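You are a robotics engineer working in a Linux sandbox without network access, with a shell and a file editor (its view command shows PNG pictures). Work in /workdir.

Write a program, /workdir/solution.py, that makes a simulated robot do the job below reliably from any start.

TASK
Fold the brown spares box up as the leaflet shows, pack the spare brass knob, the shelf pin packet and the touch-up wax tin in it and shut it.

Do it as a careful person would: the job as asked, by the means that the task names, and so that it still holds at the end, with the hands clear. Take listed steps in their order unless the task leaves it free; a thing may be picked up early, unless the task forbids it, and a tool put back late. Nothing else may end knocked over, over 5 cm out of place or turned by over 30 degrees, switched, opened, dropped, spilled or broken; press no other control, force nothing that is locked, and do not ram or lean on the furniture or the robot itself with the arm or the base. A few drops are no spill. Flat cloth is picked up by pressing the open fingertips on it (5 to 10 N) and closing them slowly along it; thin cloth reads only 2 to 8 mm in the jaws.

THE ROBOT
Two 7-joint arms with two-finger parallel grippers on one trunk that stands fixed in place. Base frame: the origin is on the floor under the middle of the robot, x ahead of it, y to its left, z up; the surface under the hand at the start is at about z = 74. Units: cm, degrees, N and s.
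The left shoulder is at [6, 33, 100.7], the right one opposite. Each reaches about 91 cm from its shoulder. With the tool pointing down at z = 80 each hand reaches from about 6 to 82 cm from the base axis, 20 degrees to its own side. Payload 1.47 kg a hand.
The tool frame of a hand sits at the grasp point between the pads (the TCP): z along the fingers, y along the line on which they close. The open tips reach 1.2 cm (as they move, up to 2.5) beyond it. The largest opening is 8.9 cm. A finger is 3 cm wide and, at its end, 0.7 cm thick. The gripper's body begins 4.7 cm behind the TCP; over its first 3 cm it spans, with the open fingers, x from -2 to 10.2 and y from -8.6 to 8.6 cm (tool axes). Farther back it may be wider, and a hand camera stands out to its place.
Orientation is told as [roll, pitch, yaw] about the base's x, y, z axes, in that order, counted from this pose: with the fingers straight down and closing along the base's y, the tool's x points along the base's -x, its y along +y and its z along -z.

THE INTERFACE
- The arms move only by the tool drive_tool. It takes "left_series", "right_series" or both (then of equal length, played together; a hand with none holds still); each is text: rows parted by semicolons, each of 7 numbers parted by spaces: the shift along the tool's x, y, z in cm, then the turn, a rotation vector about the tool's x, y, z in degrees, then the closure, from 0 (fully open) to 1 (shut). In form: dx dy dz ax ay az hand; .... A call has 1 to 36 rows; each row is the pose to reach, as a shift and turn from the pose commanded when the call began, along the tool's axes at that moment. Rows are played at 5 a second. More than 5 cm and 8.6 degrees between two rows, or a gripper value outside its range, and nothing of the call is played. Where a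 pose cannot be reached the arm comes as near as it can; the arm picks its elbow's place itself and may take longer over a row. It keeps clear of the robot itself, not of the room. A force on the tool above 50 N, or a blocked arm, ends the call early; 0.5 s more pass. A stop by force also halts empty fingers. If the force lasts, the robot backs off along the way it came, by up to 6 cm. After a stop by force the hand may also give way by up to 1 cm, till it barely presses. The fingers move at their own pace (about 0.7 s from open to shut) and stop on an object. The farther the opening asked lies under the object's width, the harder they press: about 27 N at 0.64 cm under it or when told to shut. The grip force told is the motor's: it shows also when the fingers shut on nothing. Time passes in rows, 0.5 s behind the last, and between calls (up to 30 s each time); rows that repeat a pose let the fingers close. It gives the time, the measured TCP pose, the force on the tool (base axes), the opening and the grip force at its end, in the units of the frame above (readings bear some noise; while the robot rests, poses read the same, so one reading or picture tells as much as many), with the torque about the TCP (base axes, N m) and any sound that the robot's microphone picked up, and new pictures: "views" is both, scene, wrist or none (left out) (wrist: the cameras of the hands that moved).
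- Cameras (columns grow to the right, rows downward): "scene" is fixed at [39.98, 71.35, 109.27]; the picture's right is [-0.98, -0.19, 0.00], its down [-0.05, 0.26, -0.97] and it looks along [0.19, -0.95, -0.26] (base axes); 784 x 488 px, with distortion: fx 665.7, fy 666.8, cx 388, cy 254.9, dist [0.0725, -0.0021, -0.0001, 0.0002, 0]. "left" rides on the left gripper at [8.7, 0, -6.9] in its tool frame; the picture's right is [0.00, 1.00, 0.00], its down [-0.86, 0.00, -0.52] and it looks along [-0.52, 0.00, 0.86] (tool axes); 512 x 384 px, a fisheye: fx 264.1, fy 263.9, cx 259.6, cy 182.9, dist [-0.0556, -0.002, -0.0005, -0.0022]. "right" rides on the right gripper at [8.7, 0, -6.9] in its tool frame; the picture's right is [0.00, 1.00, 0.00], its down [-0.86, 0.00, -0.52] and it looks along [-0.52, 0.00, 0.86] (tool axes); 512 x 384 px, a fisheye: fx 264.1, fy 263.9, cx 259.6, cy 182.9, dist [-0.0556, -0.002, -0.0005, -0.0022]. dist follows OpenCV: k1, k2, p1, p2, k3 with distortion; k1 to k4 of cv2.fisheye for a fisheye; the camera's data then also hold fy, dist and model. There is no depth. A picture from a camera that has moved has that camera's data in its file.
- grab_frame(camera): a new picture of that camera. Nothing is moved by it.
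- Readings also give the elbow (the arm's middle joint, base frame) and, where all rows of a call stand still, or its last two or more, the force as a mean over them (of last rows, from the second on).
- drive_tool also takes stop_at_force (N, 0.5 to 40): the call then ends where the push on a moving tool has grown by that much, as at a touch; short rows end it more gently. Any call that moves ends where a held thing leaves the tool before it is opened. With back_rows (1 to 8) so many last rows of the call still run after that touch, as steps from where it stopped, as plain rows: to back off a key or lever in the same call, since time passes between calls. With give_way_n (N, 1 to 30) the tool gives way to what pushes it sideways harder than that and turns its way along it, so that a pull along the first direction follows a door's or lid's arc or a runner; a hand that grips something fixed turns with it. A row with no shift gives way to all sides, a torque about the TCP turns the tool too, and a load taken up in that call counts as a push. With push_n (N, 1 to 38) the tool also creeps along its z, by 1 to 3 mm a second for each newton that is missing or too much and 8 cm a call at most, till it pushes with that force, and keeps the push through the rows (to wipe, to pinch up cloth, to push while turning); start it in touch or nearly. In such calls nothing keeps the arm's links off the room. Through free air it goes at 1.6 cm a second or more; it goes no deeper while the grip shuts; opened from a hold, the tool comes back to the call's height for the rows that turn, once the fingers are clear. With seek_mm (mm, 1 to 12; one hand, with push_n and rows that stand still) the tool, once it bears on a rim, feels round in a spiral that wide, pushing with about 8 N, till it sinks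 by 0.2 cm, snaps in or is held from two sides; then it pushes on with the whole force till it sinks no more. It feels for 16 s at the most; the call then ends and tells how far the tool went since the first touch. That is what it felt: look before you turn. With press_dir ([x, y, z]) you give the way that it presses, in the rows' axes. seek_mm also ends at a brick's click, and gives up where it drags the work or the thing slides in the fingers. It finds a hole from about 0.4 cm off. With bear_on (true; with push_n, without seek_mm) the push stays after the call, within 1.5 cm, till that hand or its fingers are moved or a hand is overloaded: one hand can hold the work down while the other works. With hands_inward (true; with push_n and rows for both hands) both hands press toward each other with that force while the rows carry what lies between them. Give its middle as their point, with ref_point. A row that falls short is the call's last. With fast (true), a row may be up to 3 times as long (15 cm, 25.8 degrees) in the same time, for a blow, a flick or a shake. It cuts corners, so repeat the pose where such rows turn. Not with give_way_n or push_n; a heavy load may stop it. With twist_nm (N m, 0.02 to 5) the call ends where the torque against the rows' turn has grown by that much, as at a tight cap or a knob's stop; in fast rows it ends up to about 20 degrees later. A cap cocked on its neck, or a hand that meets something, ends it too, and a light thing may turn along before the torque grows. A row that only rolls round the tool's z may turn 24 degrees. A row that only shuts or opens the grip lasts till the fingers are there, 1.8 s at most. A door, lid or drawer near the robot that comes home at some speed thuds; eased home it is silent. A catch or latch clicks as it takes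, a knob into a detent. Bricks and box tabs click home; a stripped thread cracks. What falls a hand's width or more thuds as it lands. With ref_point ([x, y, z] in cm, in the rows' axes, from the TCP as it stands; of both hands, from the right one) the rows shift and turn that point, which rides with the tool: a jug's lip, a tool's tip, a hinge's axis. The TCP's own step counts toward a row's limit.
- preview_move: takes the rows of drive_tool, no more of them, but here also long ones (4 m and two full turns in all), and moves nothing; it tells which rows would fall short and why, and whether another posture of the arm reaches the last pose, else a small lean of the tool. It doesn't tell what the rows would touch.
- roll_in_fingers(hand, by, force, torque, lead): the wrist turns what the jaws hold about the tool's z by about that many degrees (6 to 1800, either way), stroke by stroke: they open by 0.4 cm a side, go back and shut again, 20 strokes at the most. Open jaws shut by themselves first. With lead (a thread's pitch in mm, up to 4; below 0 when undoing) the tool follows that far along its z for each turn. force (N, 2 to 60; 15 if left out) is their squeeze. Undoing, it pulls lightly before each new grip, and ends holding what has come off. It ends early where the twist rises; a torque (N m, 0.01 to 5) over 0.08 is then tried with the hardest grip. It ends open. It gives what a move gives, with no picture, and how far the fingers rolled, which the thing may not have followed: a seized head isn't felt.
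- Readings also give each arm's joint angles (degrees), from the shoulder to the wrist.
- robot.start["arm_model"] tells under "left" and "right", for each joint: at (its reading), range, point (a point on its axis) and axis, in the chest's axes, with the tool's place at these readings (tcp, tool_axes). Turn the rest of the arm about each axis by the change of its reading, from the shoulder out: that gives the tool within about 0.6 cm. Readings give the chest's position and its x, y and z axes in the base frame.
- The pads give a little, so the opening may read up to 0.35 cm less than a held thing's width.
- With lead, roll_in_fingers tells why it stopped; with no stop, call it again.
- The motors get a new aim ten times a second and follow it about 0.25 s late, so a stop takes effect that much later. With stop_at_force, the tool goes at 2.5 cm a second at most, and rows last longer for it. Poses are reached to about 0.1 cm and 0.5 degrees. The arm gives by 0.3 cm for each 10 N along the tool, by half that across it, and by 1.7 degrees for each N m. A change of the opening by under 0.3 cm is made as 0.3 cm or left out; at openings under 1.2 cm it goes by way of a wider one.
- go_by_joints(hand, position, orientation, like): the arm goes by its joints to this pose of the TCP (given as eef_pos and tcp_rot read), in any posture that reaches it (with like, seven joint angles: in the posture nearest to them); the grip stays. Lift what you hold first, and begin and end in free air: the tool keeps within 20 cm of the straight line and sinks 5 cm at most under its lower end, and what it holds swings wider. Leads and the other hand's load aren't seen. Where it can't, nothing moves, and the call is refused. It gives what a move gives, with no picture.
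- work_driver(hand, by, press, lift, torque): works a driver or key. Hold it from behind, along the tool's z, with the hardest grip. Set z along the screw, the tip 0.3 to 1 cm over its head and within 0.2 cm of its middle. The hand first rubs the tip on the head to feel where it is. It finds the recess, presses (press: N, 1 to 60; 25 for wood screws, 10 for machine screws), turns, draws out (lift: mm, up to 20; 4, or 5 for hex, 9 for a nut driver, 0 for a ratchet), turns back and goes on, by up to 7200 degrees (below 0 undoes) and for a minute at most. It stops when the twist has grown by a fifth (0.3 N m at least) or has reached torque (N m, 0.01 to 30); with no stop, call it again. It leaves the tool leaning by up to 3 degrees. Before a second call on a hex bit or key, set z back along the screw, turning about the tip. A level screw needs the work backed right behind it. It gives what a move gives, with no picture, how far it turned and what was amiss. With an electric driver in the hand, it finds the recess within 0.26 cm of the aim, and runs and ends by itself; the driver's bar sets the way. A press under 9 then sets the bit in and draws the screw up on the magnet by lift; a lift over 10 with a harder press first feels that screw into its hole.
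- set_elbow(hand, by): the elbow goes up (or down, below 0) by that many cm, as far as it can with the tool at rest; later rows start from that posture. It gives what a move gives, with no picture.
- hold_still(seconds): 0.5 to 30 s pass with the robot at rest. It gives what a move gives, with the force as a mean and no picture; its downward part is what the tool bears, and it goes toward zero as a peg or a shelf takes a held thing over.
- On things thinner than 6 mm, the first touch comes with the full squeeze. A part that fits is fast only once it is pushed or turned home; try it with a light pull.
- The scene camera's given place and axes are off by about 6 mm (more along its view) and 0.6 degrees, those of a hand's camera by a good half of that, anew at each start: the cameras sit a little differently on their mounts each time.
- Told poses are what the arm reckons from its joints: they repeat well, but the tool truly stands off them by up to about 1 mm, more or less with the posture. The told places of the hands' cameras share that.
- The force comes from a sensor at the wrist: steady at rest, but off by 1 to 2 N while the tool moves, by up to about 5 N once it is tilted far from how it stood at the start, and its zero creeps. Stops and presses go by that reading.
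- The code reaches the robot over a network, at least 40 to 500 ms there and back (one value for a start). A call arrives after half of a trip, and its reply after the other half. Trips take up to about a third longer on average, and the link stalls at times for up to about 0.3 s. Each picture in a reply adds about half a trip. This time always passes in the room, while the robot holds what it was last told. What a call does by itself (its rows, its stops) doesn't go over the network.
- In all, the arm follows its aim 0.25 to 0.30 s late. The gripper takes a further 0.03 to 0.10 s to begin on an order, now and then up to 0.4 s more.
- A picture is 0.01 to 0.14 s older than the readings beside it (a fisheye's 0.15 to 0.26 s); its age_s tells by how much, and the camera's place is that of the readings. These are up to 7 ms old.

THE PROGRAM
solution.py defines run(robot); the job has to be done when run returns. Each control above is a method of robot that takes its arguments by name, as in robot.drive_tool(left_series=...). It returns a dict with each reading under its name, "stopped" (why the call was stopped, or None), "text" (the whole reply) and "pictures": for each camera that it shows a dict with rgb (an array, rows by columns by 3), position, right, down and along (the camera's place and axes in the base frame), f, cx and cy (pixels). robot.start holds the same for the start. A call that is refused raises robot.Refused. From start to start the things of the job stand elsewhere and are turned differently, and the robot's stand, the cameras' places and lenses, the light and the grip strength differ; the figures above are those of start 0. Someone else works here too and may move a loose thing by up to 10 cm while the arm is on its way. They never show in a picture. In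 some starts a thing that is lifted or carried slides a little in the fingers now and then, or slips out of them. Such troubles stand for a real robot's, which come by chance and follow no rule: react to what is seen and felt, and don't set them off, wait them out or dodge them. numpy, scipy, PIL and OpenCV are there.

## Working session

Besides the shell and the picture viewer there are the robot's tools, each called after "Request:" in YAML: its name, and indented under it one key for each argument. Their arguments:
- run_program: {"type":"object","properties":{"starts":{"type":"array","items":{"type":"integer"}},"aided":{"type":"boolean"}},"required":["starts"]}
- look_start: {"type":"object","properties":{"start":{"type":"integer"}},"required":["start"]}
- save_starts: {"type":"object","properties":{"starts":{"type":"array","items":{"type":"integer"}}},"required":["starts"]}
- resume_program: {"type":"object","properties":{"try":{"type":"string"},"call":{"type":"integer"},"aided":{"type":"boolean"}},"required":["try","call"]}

Start 0 reads:
clock: 0.0
left_eef_pos: [42.96, 17.32, 99.77]
left_tcp_rot: [0.0, 0.0, 0.0]
left_ft_force: [0.0, 0.0, 0.0]
left_torque: [0.0, 0.0, 0.0]
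left_finger_gap: 8.88
left_gripper_force: 0.0
left_joint angles: [79.0, -22.9, -49.1, 126.0, -18.1, 70.3, -141.4]
left_elbow: [8.3, 41.81, 129.0]
right_eef_pos: [42.77, -17.61, 105.65]
right_tcp_rot: [-0.1, -0.1, 0.0]
right_ft_force: [0.0, 0.0, 0.0]
right_torque: [0.0, 0.0, 0.0]
right_finger_gap: 8.88
right_gripper_force: 0.0
right_joint angles: [83.7, -26.6, -49.2, 117.6, -20.2, 81.1, -139.1]
right_elbow: [8.81, -43.51, 128.4]
chest position: [-0.0, 0.01, 100.72]
chest axes: [[1.0, -0.0002, 0.0], [0.0002, 1.0, 0.0], [0.0, 0.0, 1.0]]
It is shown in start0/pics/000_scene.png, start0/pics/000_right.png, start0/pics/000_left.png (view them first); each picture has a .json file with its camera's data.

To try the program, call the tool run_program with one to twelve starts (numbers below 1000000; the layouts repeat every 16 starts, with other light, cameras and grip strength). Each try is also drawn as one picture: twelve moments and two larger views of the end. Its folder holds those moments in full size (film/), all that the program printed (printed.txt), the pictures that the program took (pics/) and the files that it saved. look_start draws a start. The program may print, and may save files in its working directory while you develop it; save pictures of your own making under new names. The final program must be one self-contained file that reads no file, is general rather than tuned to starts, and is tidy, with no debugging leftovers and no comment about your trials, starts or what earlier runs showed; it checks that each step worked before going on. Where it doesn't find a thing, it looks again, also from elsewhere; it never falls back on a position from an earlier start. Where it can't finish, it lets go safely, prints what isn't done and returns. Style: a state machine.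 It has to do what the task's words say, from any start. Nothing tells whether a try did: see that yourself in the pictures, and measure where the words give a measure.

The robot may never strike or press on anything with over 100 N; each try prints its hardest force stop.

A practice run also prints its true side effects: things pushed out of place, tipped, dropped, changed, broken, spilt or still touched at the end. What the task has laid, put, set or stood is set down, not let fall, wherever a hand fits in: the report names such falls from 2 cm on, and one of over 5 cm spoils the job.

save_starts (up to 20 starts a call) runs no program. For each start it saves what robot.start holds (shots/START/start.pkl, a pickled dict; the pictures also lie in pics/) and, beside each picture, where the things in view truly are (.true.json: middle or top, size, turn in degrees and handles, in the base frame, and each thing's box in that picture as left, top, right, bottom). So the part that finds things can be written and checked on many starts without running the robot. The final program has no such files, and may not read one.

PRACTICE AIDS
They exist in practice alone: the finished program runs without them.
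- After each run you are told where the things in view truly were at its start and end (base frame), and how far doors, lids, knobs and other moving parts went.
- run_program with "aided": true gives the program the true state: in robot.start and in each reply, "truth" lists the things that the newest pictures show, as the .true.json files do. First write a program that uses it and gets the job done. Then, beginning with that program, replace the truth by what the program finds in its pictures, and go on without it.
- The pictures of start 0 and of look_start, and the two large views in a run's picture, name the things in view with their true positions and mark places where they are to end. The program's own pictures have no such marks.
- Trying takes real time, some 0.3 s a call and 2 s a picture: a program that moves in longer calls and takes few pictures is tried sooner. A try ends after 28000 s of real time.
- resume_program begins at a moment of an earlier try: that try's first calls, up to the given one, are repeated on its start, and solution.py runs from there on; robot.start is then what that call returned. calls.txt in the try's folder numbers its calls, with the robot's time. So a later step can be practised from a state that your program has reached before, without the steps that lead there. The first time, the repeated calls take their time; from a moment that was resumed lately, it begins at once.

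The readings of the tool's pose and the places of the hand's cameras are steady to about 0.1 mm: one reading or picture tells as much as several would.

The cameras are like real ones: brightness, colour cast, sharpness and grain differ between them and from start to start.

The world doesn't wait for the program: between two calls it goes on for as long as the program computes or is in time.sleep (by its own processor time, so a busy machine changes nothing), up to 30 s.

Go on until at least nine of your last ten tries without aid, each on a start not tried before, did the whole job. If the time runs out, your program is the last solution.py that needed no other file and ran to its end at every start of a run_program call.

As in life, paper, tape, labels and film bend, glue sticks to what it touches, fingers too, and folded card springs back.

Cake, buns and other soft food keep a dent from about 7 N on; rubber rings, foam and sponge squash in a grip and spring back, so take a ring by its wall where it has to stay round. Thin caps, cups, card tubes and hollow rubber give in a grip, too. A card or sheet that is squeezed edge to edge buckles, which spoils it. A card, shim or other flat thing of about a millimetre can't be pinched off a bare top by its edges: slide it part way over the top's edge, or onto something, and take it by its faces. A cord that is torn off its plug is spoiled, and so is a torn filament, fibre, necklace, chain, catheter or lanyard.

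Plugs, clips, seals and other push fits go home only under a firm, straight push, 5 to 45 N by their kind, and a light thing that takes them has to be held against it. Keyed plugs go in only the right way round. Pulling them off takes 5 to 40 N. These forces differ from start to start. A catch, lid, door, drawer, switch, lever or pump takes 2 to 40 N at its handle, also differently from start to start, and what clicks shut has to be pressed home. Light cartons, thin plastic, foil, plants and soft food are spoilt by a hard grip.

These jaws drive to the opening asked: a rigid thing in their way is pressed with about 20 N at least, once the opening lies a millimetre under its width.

```bash
cd /workdir; ls -laR . | head -50; for f in start0/pics/*.json; do echo $f; cat $f; echo; done; nproc; free -g; python3 -V
```

```text
.:
total 16
drwxr-xr-x  4 agent agent 4096 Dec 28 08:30 .
drwxr-xr-x 22 root  root  4096 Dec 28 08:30 ..
drwxr-xr-x  2 agent agent 4096 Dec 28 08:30 pics
drwxr-xr-x  3 agent agent 4096 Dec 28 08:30 start0

./pics:
total 8
drwxr-xr-x 2 agent agent 4096 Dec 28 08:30 .
drwxr-xr-x 4 agent agent 4096 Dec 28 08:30 ..

./start0:
total 12
drwxr-xr-x 3 agent agent 4096 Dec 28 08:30 .
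drwxr-xr-x 4 agent agent 4096 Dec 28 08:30 ..
drwxr-xr-x 2 agent agent 4096 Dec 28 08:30 pics

./start0/pics:
total 1128
drwxr-xr-x 2 agent agent   4096 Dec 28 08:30 .
drwxr-xr-x 3 agent agent   4096 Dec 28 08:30 ..
-rw-r--r-- 1 agent agent    272 Jan  1  1970 000_left.json
-rw-r--r-- 1 agent agent 299480 Jan  1  1970 000_left.png
-rw-r--r-- 1 agent agent    271 Jan  1  1970 000_right.json
-rw-r--r-- 1 agent agent 285387 Jan  1  1970 000_right.png
-rw-r--r-- 1 agent agent    274 Jan  1  1970 000_scene.json
-rw-r--r-- 1 agent agent 541791 Jan  1  1970 000_scene.png
start0/pics/000_left.json
{"position": [34.38, 17.33, 106.7], "right": [-0.0004, 1.0, -0.0015], "down": [0.8553, 0.0012, 0.5181], "along": [0.5181, -0.0011, -0.8553], "f": 264.1, "cx": 259.6, "cy": 182.9, "fy": 263.9, "dist": [-0.0556, -0.002, -0.0005, -0.0022], "model": "fisheye", "age_s": 0.206}
start0/pics/000_right.json
{"position": [34.06, -17.63, 112.68], "right": [0.0004, 1.0, -0.0017], "down": [0.8547, 0.0006, 0.519], "along": [0.519, -0.0017, -0.8547], "f": 264.1, "cx": 259.6, "cy": 182.9, "fy": 263.9, "dist": [-0.0556, -0.002, -0.0005, -0.0022], "model": "fisheye", "age_s": 0.209}
start0/pics/000_scene.json
{"position": [39.98, 71.35, 109.27], "right": [-0.9808, -0.1949, 0.0], "down": [-0.0509, 0.256, -0.9653], "along": [0.1881, -0.9468, -0.261], "f": 665.7, "cx": 388.0, "cy": 254.9, "fy": 666.8, "dist": [0.0725, -0.0021, -0.0001, 0.0002, 0], "model": "radial", "age_s": 0.077}
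2
               total        used        free      shared  buff/cache   available
Mem:               3           0           3           0           0           3
Swap:              0           0           0
Python 3.13.15
```

View /workdir/start0/pics/000_scene.png

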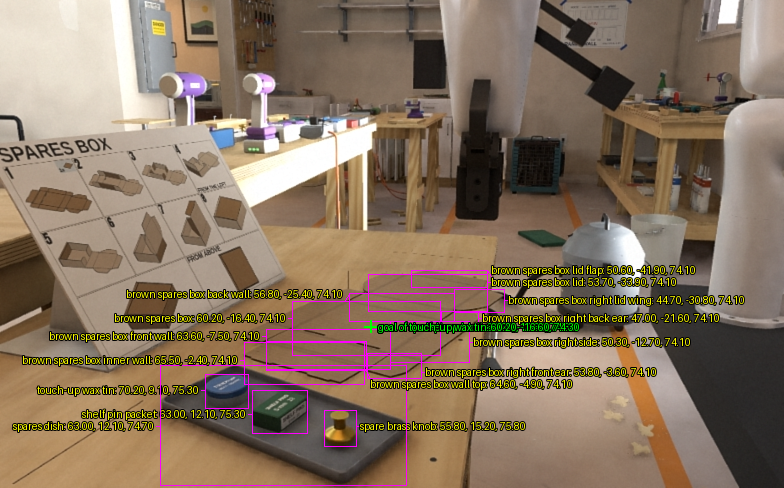

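View /workdir/start0/pics/000_right.png

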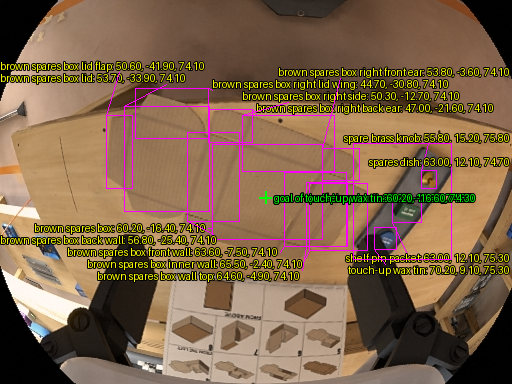

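View /workdir/start0/pics/000_left.png

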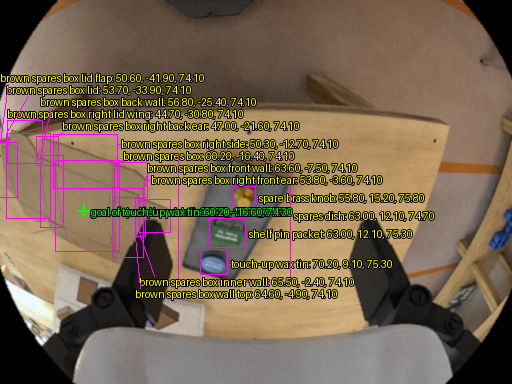

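Request:
save_starts:
  starts: [0,1,2,3,4,5,6,7,8,9,10,11,12,13,14,15]

```text
shots/0: start.pkl, pics/000_scene.true.json, pics/000_right.true.json, pics/000_left.true.json
shots/1: start.pkl, pics/000_scene.true.json, pics/000_right.true.json, pics/000_left.true.json
shots/2: start.pkl, pics/000_scene.true.json, pics/000_right.true.json, pics/000_left.true.json
shots/3: start.pkl, pics/000_scene.true.json, pics/000_right.true.json, pics/000_left.true.json
shots/4: start.pkl, pics/000_scene.true.json, pics/000_right.true.json, pics/000_left.true.json
shots/5: start.pkl, pics/000_scene.true.json, pics/000_right.true.json, pics/000_left.true.json
shots/6: start.pkl, pics/000_scene.true.json, pics/000_right.true.json, pics/000_left.true.json
shots/7: start.pkl, pics/000_scene.true.json, pics/000_right.true.json, pics/000_left.true.json
shots/8: start.pkl, pics/000_scene.true.json, pics/000_right.true.json, pics/000_left.true.json
shots/9: start.pkl, pics/000_scene.true.json, pics/000_right.true.json, pics/000_left.true.json
shots/10: start.pkl, pics/000_scene.true.json, pics/000_right.true.json, pics/000_left.true.json
shots/11: start.pkl, pics/000_scene.true.json, pics/000_right.true.json, pics/000_left.true.json
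shots/12: start.pkl, pics/000_scene.true.json, pics/000_right.true.json, pics/000_left.true.json
shots/13: start.pkl, pics/000_scene.true.json, pics/000_right.true.json, pics/000_left.true.json
shots/14: start.pkl, pics/000_scene.true.json, pics/000_right.true.json, pics/000_left.true.json
shots/15: start.pkl, pics/000_scene.true.json, pics/000_right.true.json, pics/000_left.true.json
```

```bash
cd /workdir; ls -R shots/0; cat shots/0/pics/000_scene.true.json; echo; python3 -c "
import pickle
d=pickle.load(open('shots/0/start.pkl','rb'))
for k,v in d.items():
    if k=='pictures':
        for c in v: print(c,{a:(b.shape if hasattr(b,'shape') and b.size>20 else b) for a,b in v[c].items()})
    else: print(k,':',v)
"; pip list 2>/dev/null
```

```text
shots/0:
pics
start.pkl

shots/0/pics:
000_left.json
000_left.png
000_left.true.json
000_right.json
000_right.png
000_right.true.json
000_scene.json
000_scene.png
000_scene.true.json
{"time_s": 0.0, "things": [{"name": "brown spares box", "centre": [60.2, -16.4, 74.1], "size": [16.3, 14.3, 0.3], "yaw": 159.0, "tilt": 0, "foot_top_z": [74.0, 74.3], "box": [292, 301, 440, 355]}, {"name": "spare brass knob", "centre": [55.8, 15.2, 75.8], "size": [3.1, 2.9, 2.8], "yaw": -113.0, "tilt": 0, "foot_top_z": [74.4, 77.2], "box": [324, 410, 356, 446]}, {"name": "brown spares box inside", "top": [60.2, -16.6, 74.3], "size": [13.6, 10.6], "yaw": 159.0}, {"name": "shelf pin packet", "centre": [63.0, 12.1, 75.3], "size": [5.0, 3.4, 1.8], "yaw": -107.0, "tilt": 0, "foot_top_z": [74.4, 76.2], "box": [252, 390, 307, 433]}, {"name": "touch-up wax tin", "centre": [70.2, 9.1, 75.3], "size": [4.5, 4.5, 1.9], "yaw": -113.0, "tilt": 0, "foot_top_z": [74.4, 76.3], "box": [205, 374, 248, 408]}, {"name": "brown spares box right back ear", "centre": [47.0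, -21.6, 74.1], "handles": [[46.7, -23.7, 74.1]], "moves": "turns", "axis": [-0.94, 0.35, 0.0], "pivot": [47.9, -19.1, 74.1], "now": 0.0, "shut_open": [90.0, 0.0], "box": [441, 311, 478, 327]}, {"name": "brown spares box right side", "centre": [50.3, -12.7, 74.1], "moves": "turns", "axis": [0.35, 0.94, 0.0], "pivot": [52.6, -13.6, 74.1], "now": -0.0, "shut_open": [90.0, 0.0], "box": [390, 321, 469, 362]}, {"name": "spares dish", "centre": [63.0, 12.1, 74.7], "size": [11.0, 25.0, 1.4], "yaw": -113.0, "tilt": 0, "foot_top_z": [74.0, 75.4], "box": [160, 365, 406, 485]}, {"name": "brown spares box right lid wing", "centre": [44.7, -30.8, 74.1], "handles": [[43.0, -31.3, 74.1]], "moves": "turns", "axis": [0.35, 0.94, 0.0], "pivot": [46.5, -31.2, 74.1], "now": 0.0, "shut_open": [90.0, 0.0], "box": [454, 289, 504, 312]}, {"name": "brown spares box right front ear", "centre": [53.8, -3.6, 74.1], "handles": [[55.0, -1.6, 74.1]], "moves": "turns", "axis": [0.94, -0.35, 0.0], "pivot": [52.7, -6.3, 74.1], "now": -0.0, "shut_open": [90.0, 0.0], "box": [367, 353, 421, 378]}, {"name": "brown spares box back wall", "centre": [56.8, -25.4, 74.1], "moves": "turns", "axis": [-0.94, 0.35, 0.0], "pivot": [57.7, -23.1, 74.1], "now": -0.0, "shut_open": [90.0, 0.0], "box": [349, 293, 454, 321]}, {"name": "brown spares box lid", "centre": [53.7, -33.9, 74.1], "moves": "turns", "axis": [-0.94, 0.35, 0.0], "pivot": [56.0, -27.6, 74.1], "now": -0.0, "shut_open": [90.0, 0.0], "box": [368, 274, 487, 311]}, {"name": "brown spares box front wall", "centre": [63.6, -7.5, 74.1], "moves": "turns", "axis": [0.94, -0.35, 0.0], "pivot": [62.7, -9.7, 74.1], "now": -0.0, "shut_open": [90.0, 0.0], "box": [266, 329, 390, 369]}, {"name": "brown spares box inner wall", "centre": [65.5, -2.4, 74.1], "handles": [[66.0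, -0.9, 74.1]], "moves": "turns", "axis": [0.94, -0.35, 0.0], "pivot": [64.7, -4.6, 74.1], "now": 0.0, "shut_open": [90.0, 0.0], "box": [244, 342, 364, 384]}, {"name": "brown spares box wall top", "centre": [64.6, -4.9, 74.1], "moves": "turns", "axis": [0.94, -0.35, 0.0], "pivot": [64.4, -5.2, 74.1], "now": -0.0, "shut_open": [90.0, 0.0], "box": [266, 341, 366, 370]}, {"name": "brown spares box lid flap", "centre": [50.6, -41.9, 74.1], "handles": [[50.2, -43.1, 74.1]], "moves": "turns", "axis": [-0.94, 0.35, 0.0], "pivot": [51.3, -40.1, 74.1], "now": 0.0, "shut_open": [90.0, 0.0], "box": [411, 270, 487, 287]}]}
stopped : None
text : clock: 0.0
left_eef_pos: [42.96, 17.32, 99.77]
left_tcp_rot: [0.0, 0.0, 0.0]
left_ft_force: [0.0, 0.0, 0.0]
left_torque: [0.0, 0.0, 0.0]
left_finger_gap: 8.88
left_gripper_force: 0.0
left_joint angles: [79.0, -22.9, -49.1, 126.0, -18.1, 70.3, -141.4]
left_elbow: [8.3, 41.81, 129.0]
right_eef_pos: [42.77, -17.61, 105.65]
right_tcp_rot: [-0.1, -0.1, 0.0]
right_ft_force: [0.0, 0.0, 0.0]
right_torque: [0.0, 0.0, 0.0]
right_finger_gap: 8.88
right_gripper_force: 0.0
right_joint angles: [83.7, -26.6, -49.2, 117.6, -20.2, 81.1, -139.1]
right_elbow: [8.81, -43.51, 128.4]
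chest position: [-0.0, 0.01, 100.72]
chest axes: [[1.0, -0.0002, 0.0], [0.0002, 1.0, 0.0], [0.0, 0.0, 1.0]]
clock : 0.0
left_eef_pos : [42.96, 17.32, 99.77]
left_tcp_rot : [0.0, 0.0, 0.0]
left_ft_force : [0.0, 0.0, 0.0]
left_torque : [0.0, 0.0, 0.0]
left_finger_gap : 8.88
left_gripper_force : 0.0
left_joint angles : [79.0, -22.9, -49.1, 126.0, -18.1, 70.3, -141.4]
left_elbow : [8.3, 41.81, 129.0]
right_eef_pos : [42.77, -17.61, 105.65]
right_tcp_rot : [-0.1, -0.1, 0.0]
right_ft_force : [0.0, 0.0, 0.0]
right_torque : [0.0, 0.0, 0.0]
right_finger_gap : 8.88
right_gripper_force : 0.0
right_joint angles : [83.7, -26.6, -49.2, 117.6, -20.2, 81.1, -139.1]
right_elbow : [8.81, -43.51, 128.4]
chest position : [-0.0, 0.01, 100.72]
chest axes : [[1.0, -0.0002, 0.0], [0.0002, 1.0, 0.0], [0.0, 0.0, 1.0]]
scene {'position': array([ 39.98,  71.35, 109.27]), 'right': array([-0.9808, -0.1949,  0.    ]), 'down': array([-0.0509,  0.256 , -0.9653]), 'along': array([ 0.1881, -0.9468, -0.261 ]), 'f': 665.7, 'cx': 388.0, 'cy': 254.9, 'fy': 666.8, 'dist': array([ 0.0725, -0.0021, -0.0001,  0.0002,  0.    ]), 'model': 'radial', 'age_s': 0.077, 'rgb': (488, 784, 3)}
right {'position': array([ 34.06, -17.63, 112.68]), 'right': array([ 4.0e-04,  1.0e+00, -1.7e-03]), 'down': array([8.547e-01, 6.000e-04, 5.190e-01]), 'along': array([ 0.519 , -0.0017, -0.8547]), 'f': 264.1, 'cx': 259.6, 'cy': 182.9, 'fy': 263.9, 'dist': array([-0.0556, -0.002 , -0.0005, -0.0022]), 'model': 'fisheye', 'age_s': 0.209, 'rgb': (384, 512, 3)}
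left {'position': array([ 34.38,  17.33, 106.7 ]), 'right': array([-4.0e-04,  1.0e+00, -1.5e-03]), 'down': array([0.8553, 0.0012, 0.5181]), 'along': array([ 0.5181, -0.0011, -0.8553]), 'f': 264.1, 'cx': 259.6, 'cy': 182.9, 'fy': 263.9, 'dist': array([-0.0556, -0.002 , -0.0005, -0.0022]), 'model': 'fisheye', 'age_s': 0.206, 'rgb': (384, 512, 3)}
arm_model : {'left': {'at': [78.97, -22.85, -49.07, 126.04, -18.12, 70.3, -141.44], 'range': [[-175.0, 175.0], [-116.0, 118.0], [-175.0, 175.0], [-3.0, 181.0], [-175.0, 175.0], [-95.0, 178.0], [-175.0, 175.0]], 'point': [[6.0, 33.0, 0.0], [6.0, 33.0, 0.0], [3.82, 44.17, 27.0], [8.32, 41.82, 28.34], [37.0, 22.07, 23.75], [37.0, 22.07, 23.75], [42.95, 17.33, 14.05]], 'axis': [[0.0, 0.0, -1.0], [0.9815, 0.1913, 0.0], [0.0743, -0.3811, -0.9215], [0.5098, 0.8087, -0.2934], [-0.7368, 0.5865, 0.3364], [0.6227, 0.7825, -0.0005], [-0.0003, 0.0008, 1.0]], 'slides': [False, False, False, False, False, False, False], 'tcp': [42.95, 17.32, -0.93], 'tool_axes': [[-1.0, -0.0008, -0.0003], [-0.0008, 1.0, -0.0008], [0.0003, -0.0008, -1.0]]}, 'right': {'at': [83.7, -26.64, -49.22, 117.63, -20.2, 81.05, -139.05], 'range': [[-175.0, 175.0], [-116.0, 118.0], [-175.0, 175.0], [-3.0, 181.0], [-175.0, 175.0], [-95.0, 178.0], [-175.0, 175.0]], 'point': [[6.0, -33.0, 0.0], [6.0, -33.0, 0.0], [4.56, -46.06, 26.19], [8.85, -43.45, 27.73], [37.01, -22.56, 29.61], [37.01, -22.56, 29.61], [42.76, -17.58, 19.91]], 'axis': [[0.0, 0.0, 1.0], [-0.994, 0.1097, 0.0], [-0.0492, -0.4457, 0.8938], [-0.575, 0.7444, 0.3396], [0.7464, 0.6472, -0.155], [-0.6553, 0.7553, -0.0017], [0.0015, -0.0009, -1.0]], 'slides': [False, False, False, False, False, False, False], 'tcp': [42.78, -17.6, 4.93], 'tool_axes': [[-1.0, 0.0, -0.0015], [0.0, 1.0, -0.0009], [0.0015, -0.0009, -1.0]]}}
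```

```bash
cd /workdir; mkdir -p v; python3 -c "
import cv2, numpy as np
a=cv2.imread('shots/0/pics/000_scene.png'); cv2.imwrite('v/a.png',cv2.resize(a,None,fx=2,fy=2,interpolation=cv2.INTER_CUBIC))
a=cv2.imread('shots/0/pics/000_right.png'); cv2.imwrite('v/b.png',cv2.resize(a[::-1,::-1],None,fx=3,fy=3,interpolation=cv2.INTER_CUBIC))
"
python3 - <<'E'
import json,glob
for s in range(16):
    T={}
    for c in ['scene','left','right']:
        for t in json.load(open(f'/workdir/shots/{s}/pics/000_{c}.true.json'))['things']: T[t['name']]=t
    print('== ',s)
    for n,t in T.items():
        if 'size' in t: print('  ',n,t.get('centre',t.get('top')),t['size'],t['yaw'])
    print('   ',[n.replace('brown spares box ','') for n in T if 'size' not in T[n]])
E
```

```text
==  0
   brown spares box [60.2, -16.4, 74.1] [16.3, 14.3, 0.3] 159.0
   spare brass knob [55.8, 15.2, 75.8] [3.1, 2.9, 2.8] -113.0
   brown spares box inside [60.2, -16.6, 74.3] [13.6, 10.6] 159.0
   shelf pin packet [63.0, 12.1, 75.3] [5.0, 3.4, 1.8] -107.0
   touch-up wax tin [70.2, 9.1, 75.3] [4.5, 4.5, 1.9] -113.0
   spares dish [63.0, 12.1, 74.7] [11.0, 25.0, 1.4] -113.0
    ['right back ear', 'right side', 'right lid wing', 'right front ear', 'back wall', 'lid', 'front wall', 'inner wall', 'wall top', 'lid flap']
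==  1
   brown spares box [45.5, -24.7, 74.1] [16.3, 14.3, 0.3] -162.0
   spare brass knob [49.7, 21.9, 75.8] [3.1, 2.9, 2.8] -147.0
   brown spares box inside [45.6, -24.8, 74.3] [13.6, 10.6] -162.0
   shelf pin packet [54.0, 15.3, 75.3] [5.0, 3.4, 1.8] -141.0
   touch-up wax tin [58.2, 8.8, 75.3] [4.5, 4.5, 1.9] -147.0
   spares dish [54.0, 15.3, 74.7] [11.0, 25.0, 1.4] -147.0
    ['front wall', 'wall top', 'inner wall', 'right front ear', 'left front ear', 'right side', 'left side', 'back wall', 'right back ear', 'left back ear']
==  2
   brown spares box [63.5, -9.5, 74.1] [16.3, 14.3, 0.3] 149.0
   spare brass knob [59.1, 26.1, 75.8] [3.1, 2.9, 2.8] -73.0
   brown spares box inside [63.4, -9.6, 74.3] [13.6, 10.6] 149.0
   shelf pin packet [66.6, 28.4, 75.3] [5.0, 3.4, 1.8] -67.0
   touch-up wax tin [74.0, 30.7, 75.3] [4.5, 4.5, 1.9] -73.0
   spares dish [66.6, 28.4, 74.7] [11.0, 25.0, 1.4] -73.0
    ['right back ear', 'right side', 'right lid wing', 'right front ear', 'back wall', 'lid', 'front wall', 'lid flap']
==  3
   brown spares box [57.3, -7.0, 74.1] [16.3, 14.3, 0.3] -178.0
   spare brass knob [56.7, 33.4, 75.8] [3.1, 2.9, 2.8] -147.0
   brown spares box inside [57.3, -7.2, 74.3] [13.6, 10.6] -178.0
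   shelf pin packet [61.0, 26.9, 75.3] [5.0, 3.4, 1.8] -141.0
   touch-up wax tin [65.2, 20.3, 75.3] [4.5, 4.5, 1.9] -147.0
   spares dish [61.0, 26.9, 74.7] [11.0, 25.0, 1.4] -147.0
    ['right side', 'right back ear', 'right front ear', 'back wall', 'front wall', 'right lid wing', 'wall top', 'lid', 'inner wall', 'left side']
==  4
   brown spares box [59.5, -12.4, 74.1] [16.3, 14.3, 0.3] -144.0
   spare brass knob [64.6, 25.1, 75.8] [3.1, 2.9, 2.8] 132.0
   brown spares box inside [59.6, -12.5, 74.3] [13.6, 10.6] -144.0
   shelf pin packet [58.8, 19.9, 75.3] [5.0, 3.4, 1.8] 138.0
   touch-up wax tin [53.0, 14.7, 75.3] [4.5, 4.5, 1.9] 132.0
   spares dish [58.8, 19.9, 74.7] [11.0, 25.0, 1.4] 132.0
    ['right front ear', 'right side', 'front wall', 'wall top', 'inner wall', 'right back ear', 'left front ear', 'back wall', 'left side', 'right lid wing']
==  5
   brown spares box [53.1, 1.3, 74.1] [16.3, 14.3, 0.3] -151.0
   spare brass knob [58.5, 37.2, 75.8] [3.1, 2.9, 2.8] -162.0
   brown spares box inside [53.2, 1.2, 74.3] [13.6, 10.6] -151.0
   shelf pin packet [60.9, 29.7, 75.3] [5.0, 3.4, 1.8] -156.0
   touch-up wax tin [63.3, 22.3, 75.3] [4.5, 4.5, 1.9] -162.0
    ['right side', 'right back ear', 'right front ear', 'back wall', 'front wall', 'wall top', 'right lid wing', 'inner wall', 'lid', 'left side', 'left back ear']
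==  6
   brown spares box [65.0, -4.3, 74.1] [16.3, 14.3, 0.3] -178.0
   spare brass knob [58.0, 19.7, 75.8] [3.1, 2.9, 2.8] -7.0
   brown spares box inside [65.0, -4.5, 74.3] [13.6, 10.6] -178.0
   shelf pin packet [58.9, 27.4, 75.3] [5.0, 3.4, 1.8] -1.0
   touch-up wax tin [59.9, 35.2, 75.3] [4.5, 4.5, 1.9] -7.0
   spares dish [58.9, 27.4, 74.7] [11.0, 25.0, 1.4] -7.0
    ['right side', 'right back ear', 'right front ear', 'right lid wing', 'inner wall', 'back wall', 'wall top']
==  7
   brown spares box [64.2, -5.4, 74.1] [16.3, 14.3, 0.3] -163.0
   spare brass knob [76.0, 29.0, 75.8] [3.1, 2.9, 2.8] 126.0
   brown spares box inside [64.3, -5.5, 74.3] [13.6, 10.6] -163.0
   shelf pin packet [69.7, 24.4, 75.3] [5.0, 3.4, 1.8] 132.0
   touch-up wax tin [63.4, 19.8, 75.3] [4.5, 4.5, 1.9] 126.0
   spares dish [69.7, 24.4, 74.7] [11.0, 25.0, 1.4] 126.0
    ['right side', 'right back ear', 'right front ear', 'right lid wing', 'back wall', 'front wall', 'wall top', 'inner wall', 'lid', 'left side']
==  8
   brown spares box [48.3, -14.8, 74.1] [16.3, 14.3, 0.3] 169.0
   spare brass knob [55.2, 18.6, 75.8] [3.1, 2.9, 2.8] 115.0
   brown spares box inside [48.2, -14.9, 74.3] [13.6, 10.6] 169.0
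   shelf pin packet [48.1, 15.3, 75.3] [5.0, 3.4, 1.8] 121.0
   touch-up wax tin [41.1, 12.0, 75.3] [4.5, 4.5, 1.9] 115.0
   spares dish [48.1, 15.3, 74.7] [11.0, 25.0, 1.4] 115.0
    ['right side', 'front wall', 'back wall', 'right front ear', 'right back ear', 'wall top', 'left side', 'inner wall', 'left front ear', 'left back ear']
==  9
   brown spares box [64.3, -5.3, 74.1] [16.3, 14.3, 0.3] -174.0
   spare brass knob [72.8, 30.0, 75.8] [3.1, 2.9, 2.8] -114.0
   brown spares box inside [64.3, -5.5, 74.3] [13.6, 10.6] -174.0
   shelf pin packet [80.0, 26.9, 75.3] [5.0, 3.4, 1.8] -108.0
   touch-up wax tin [87.1, 23.7, 75.3] [4.5, 4.5, 1.9] -114.0
    ['right back ear', 'right side', 'right lid wing', 'right front ear', 'back wall', 'lid', 'front wall', 'wall top', 'lid flap', 'inner wall', 'left back ear']
==  10
   brown spares box [48.2, -5.3, 74.1] [16.3, 14.3, 0.3] 150.0
   spare brass knob [44.4, 35.4, 75.8] [3.1, 2.9, 2.8] 177.0
   brown spares box inside [48.2, -5.4, 74.3] [13.6, 10.6] 150.0
   shelf pin packet [44.0, 27.6, 75.3] [5.0, 3.4, 1.8] -177.0
   touch-up wax tin [43.6, 19.8, 75.3] [4.5, 4.5, 1.9] 177.0
    ['right side', 'back wall', 'front wall', 'right back ear', 'wall top', 'left side', 'right front ear', 'inner wall', 'left back ear', 'left front ear', 'lid']
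==  11
   brown spares box [52.0, -18.9, 74.1] [16.3, 14.3, 0.3] -154.0
   spare brass knob [62.2, 8.7, 75.8] [3.1, 2.9, 2.8] 1.0
   brown spares box inside [52.1, -19.1, 74.3] [13.6, 10.6] -154.0
   shelf pin packet [62.0, 16.5, 75.3] [5.0, 3.4, 1.8] 7.0
   touch-up wax tin [61.9, 24.3, 75.3] [4.5, 4.5, 1.9] 1.0
   spares dish [62.0, 16.5, 74.7] [11.0, 25.0, 1.4] 1.0
    ['right front ear', 'right side', 'front wall', 'wall top', 'inner wall', 'right back ear', 'back wall', 'left front ear', 'left side', 'left back ear']
==  12
   brown spares box [49.3, -12.8, 74.1] [16.3, 14.3, 0.3] 156.0
   spare brass knob [46.4, 11.5, 75.8] [3.1, 2.9, 2.8] -58.0
   brown spares box inside [49.3, -13.0, 74.3] [13.6, 10.6] 156.0
   shelf pin packet [53.1, 15.6, 75.3] [5.0, 3.4, 1.8] -52.0
   touch-up wax tin [59.7, 19.7, 75.3] [4.5, 4.5, 1.9] -58.0
   spares dish [53.1, 15.6, 74.7] [11.0, 25.0, 1.4] -58.0
    ['back wall', 'right side', 'right back ear', 'front wall', 'lid', 'right front ear', 'left side', 'right lid wing', 'left back ear', 'wall top']
==  13
   brown spares box [54.3, -2.6, 74.1] [16.3, 14.3, 0.3] 160.0
   spare brass knob [38.4, 24.5, 75.8] [3.1, 2.9, 2.8] -95.0
   brown spares box inside [54.2, -2.7, 74.3] [13.6, 10.6] 160.0
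   shelf pin packet [46.2, 23.8, 75.3] [5.0, 3.4, 1.8] -89.0
   touch-up wax tin [54.0, 23.1, 75.3] [4.5, 4.5, 1.9] -95.0
    ['right back ear', 'back wall', 'right side', 'right lid wing', 'lid', 'left back ear', 'left lid wing', 'left side', 'lid flap', 'right front ear', 'front wall']
==  14
   brown spares box [62.2, -2.1, 74.1] [16.3, 14.3, 0.3] 132.0
   spare brass knob [55.7, 39.3, 75.8] [3.1, 2.9, 2.8] -165.0
   brown spares box inside [62.1, -2.2, 74.3] [13.6, 10.6] 132.0
   shelf pin packet [57.7, 31.8, 75.3] [5.0, 3.4, 1.8] -159.0
   touch-up wax tin [59.8, 24.3, 75.3] [4.5, 4.5, 1.9] -165.0
    ['right lid wing', 'right back ear', 'lid', 'back wall', 'lid flap', 'right side', 'left lid wing', 'left back ear', 'left side', 'right front ear', 'front wall']
==  15
   brown spares box [58.6, -8.9, 74.1] [16.3, 14.3, 0.3] 166.0
   spare brass knob [62.5, 17.3, 75.8] [3.1, 2.9, 2.8] -49.0
   brown spares box inside [58.6, -9.0, 74.3] [13.6, 10.6] 166.0
   shelf pin packet [68.4, 22.4, 75.3] [5.0, 3.4, 1.8] -43.0
   touch-up wax tin [74.3, 27.5, 75.3] [4.5, 4.5, 1.9] -49.0
    ['right side', 'right back ear', 'right front ear', 'back wall', 'front wall', 'right lid wing', 'wall top', 'lid', 'inner wall', 'left side', 'left back ear']
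```

View /workdir/v/a.png

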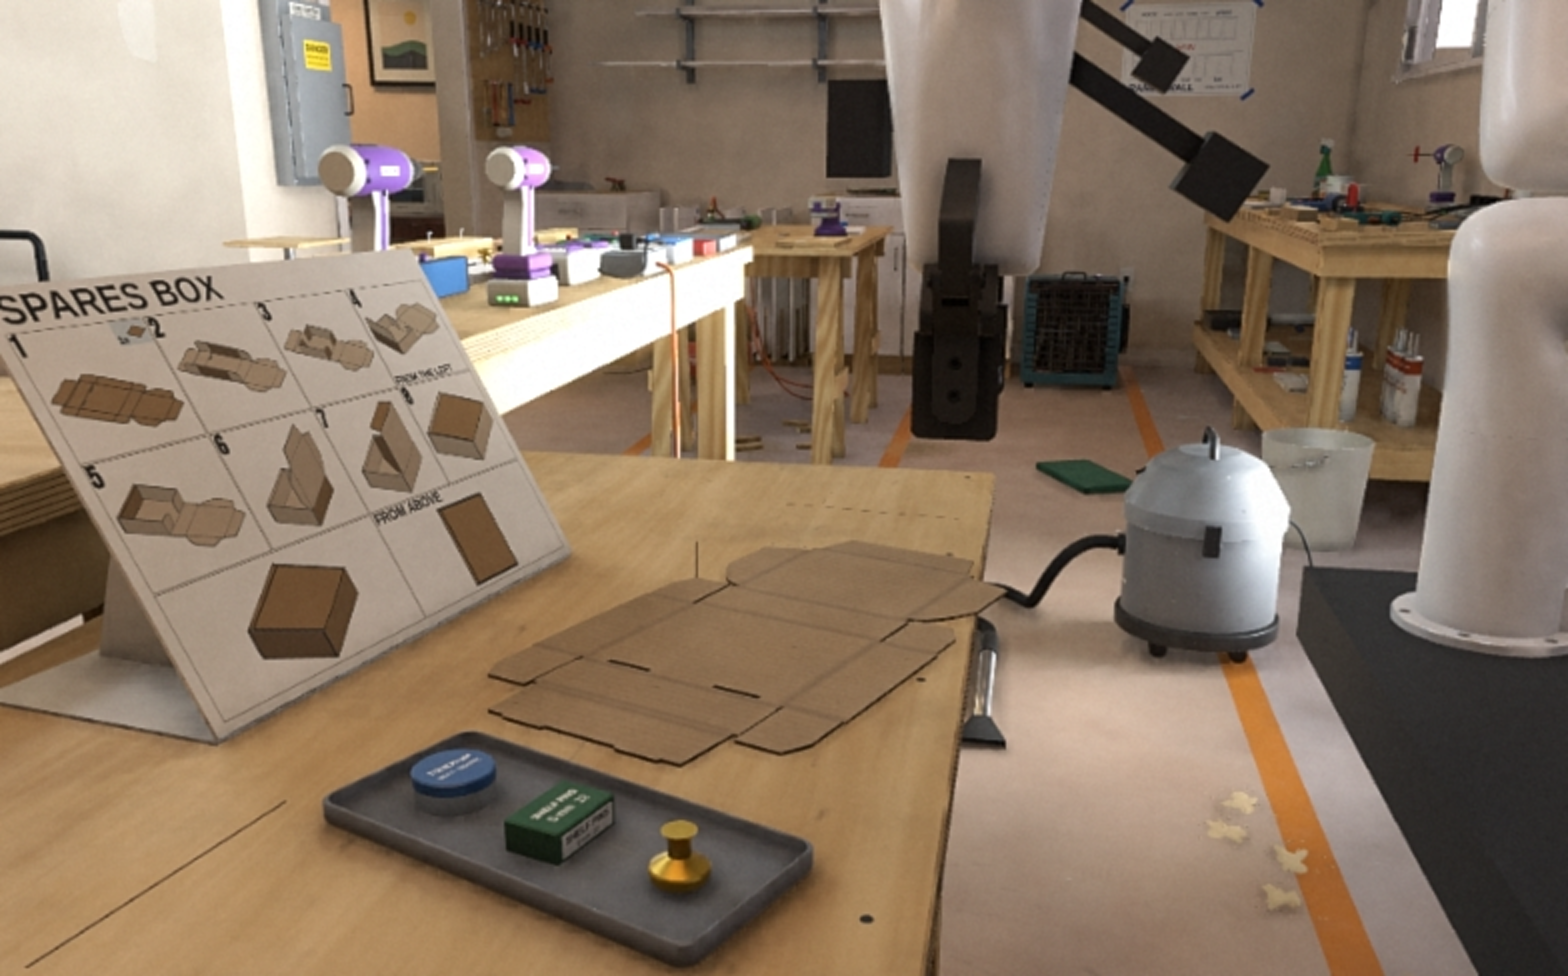

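View /workdir/v/b.png

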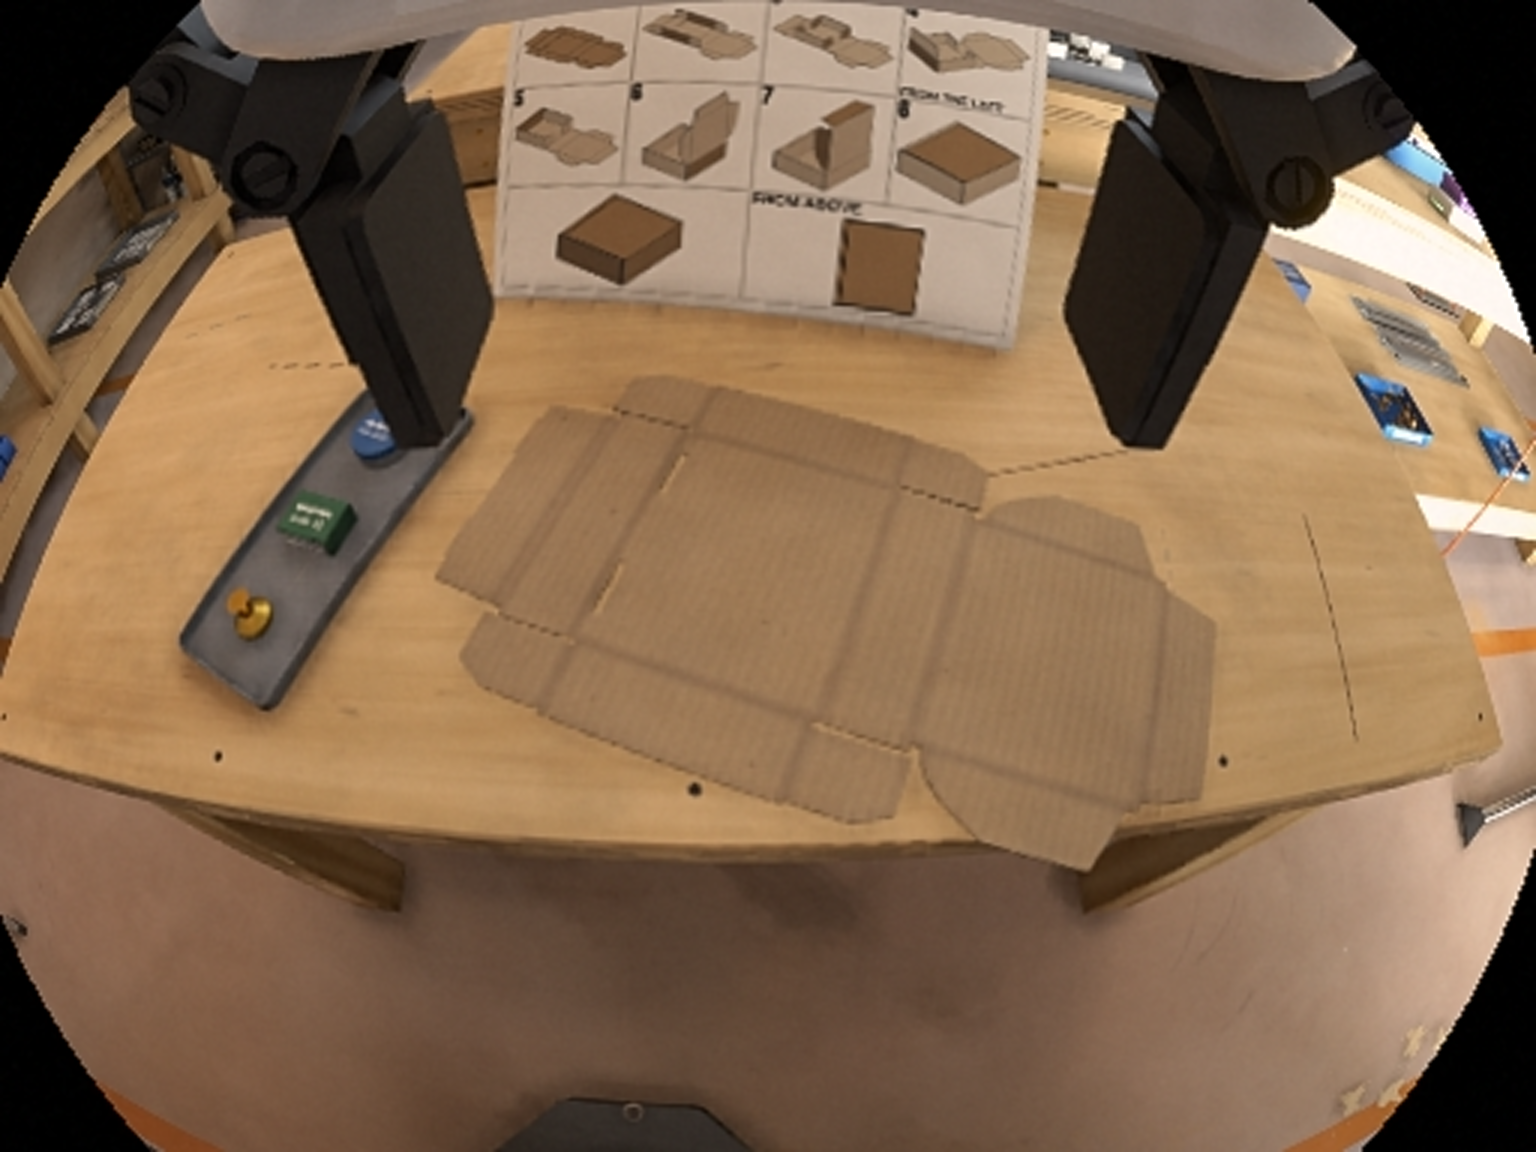

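```bash
cd /workdir; python3 -c "
import cv2, numpy as np
for k in range(2):
    rows=[]
    for r in range(4):
        rows.append(np.hstack([cv2.imread(f'shots/{k*8+r*2+c}/pics/000_scene.png') for c in range(2)]))
    cv2.imwrite(f'v/s{k}.png',np.vstack(rows))
rows=[]
for r in range(4):
    rows.append(np.hstack([cv2.imread(f'shots/{r*4+c}/pics/000_right.png')[::-1,::-1] for c in range(4)]))
cv2.imwrite(f'v/r.png',np.vstack(rows))
"
```

```text
(no output)
```

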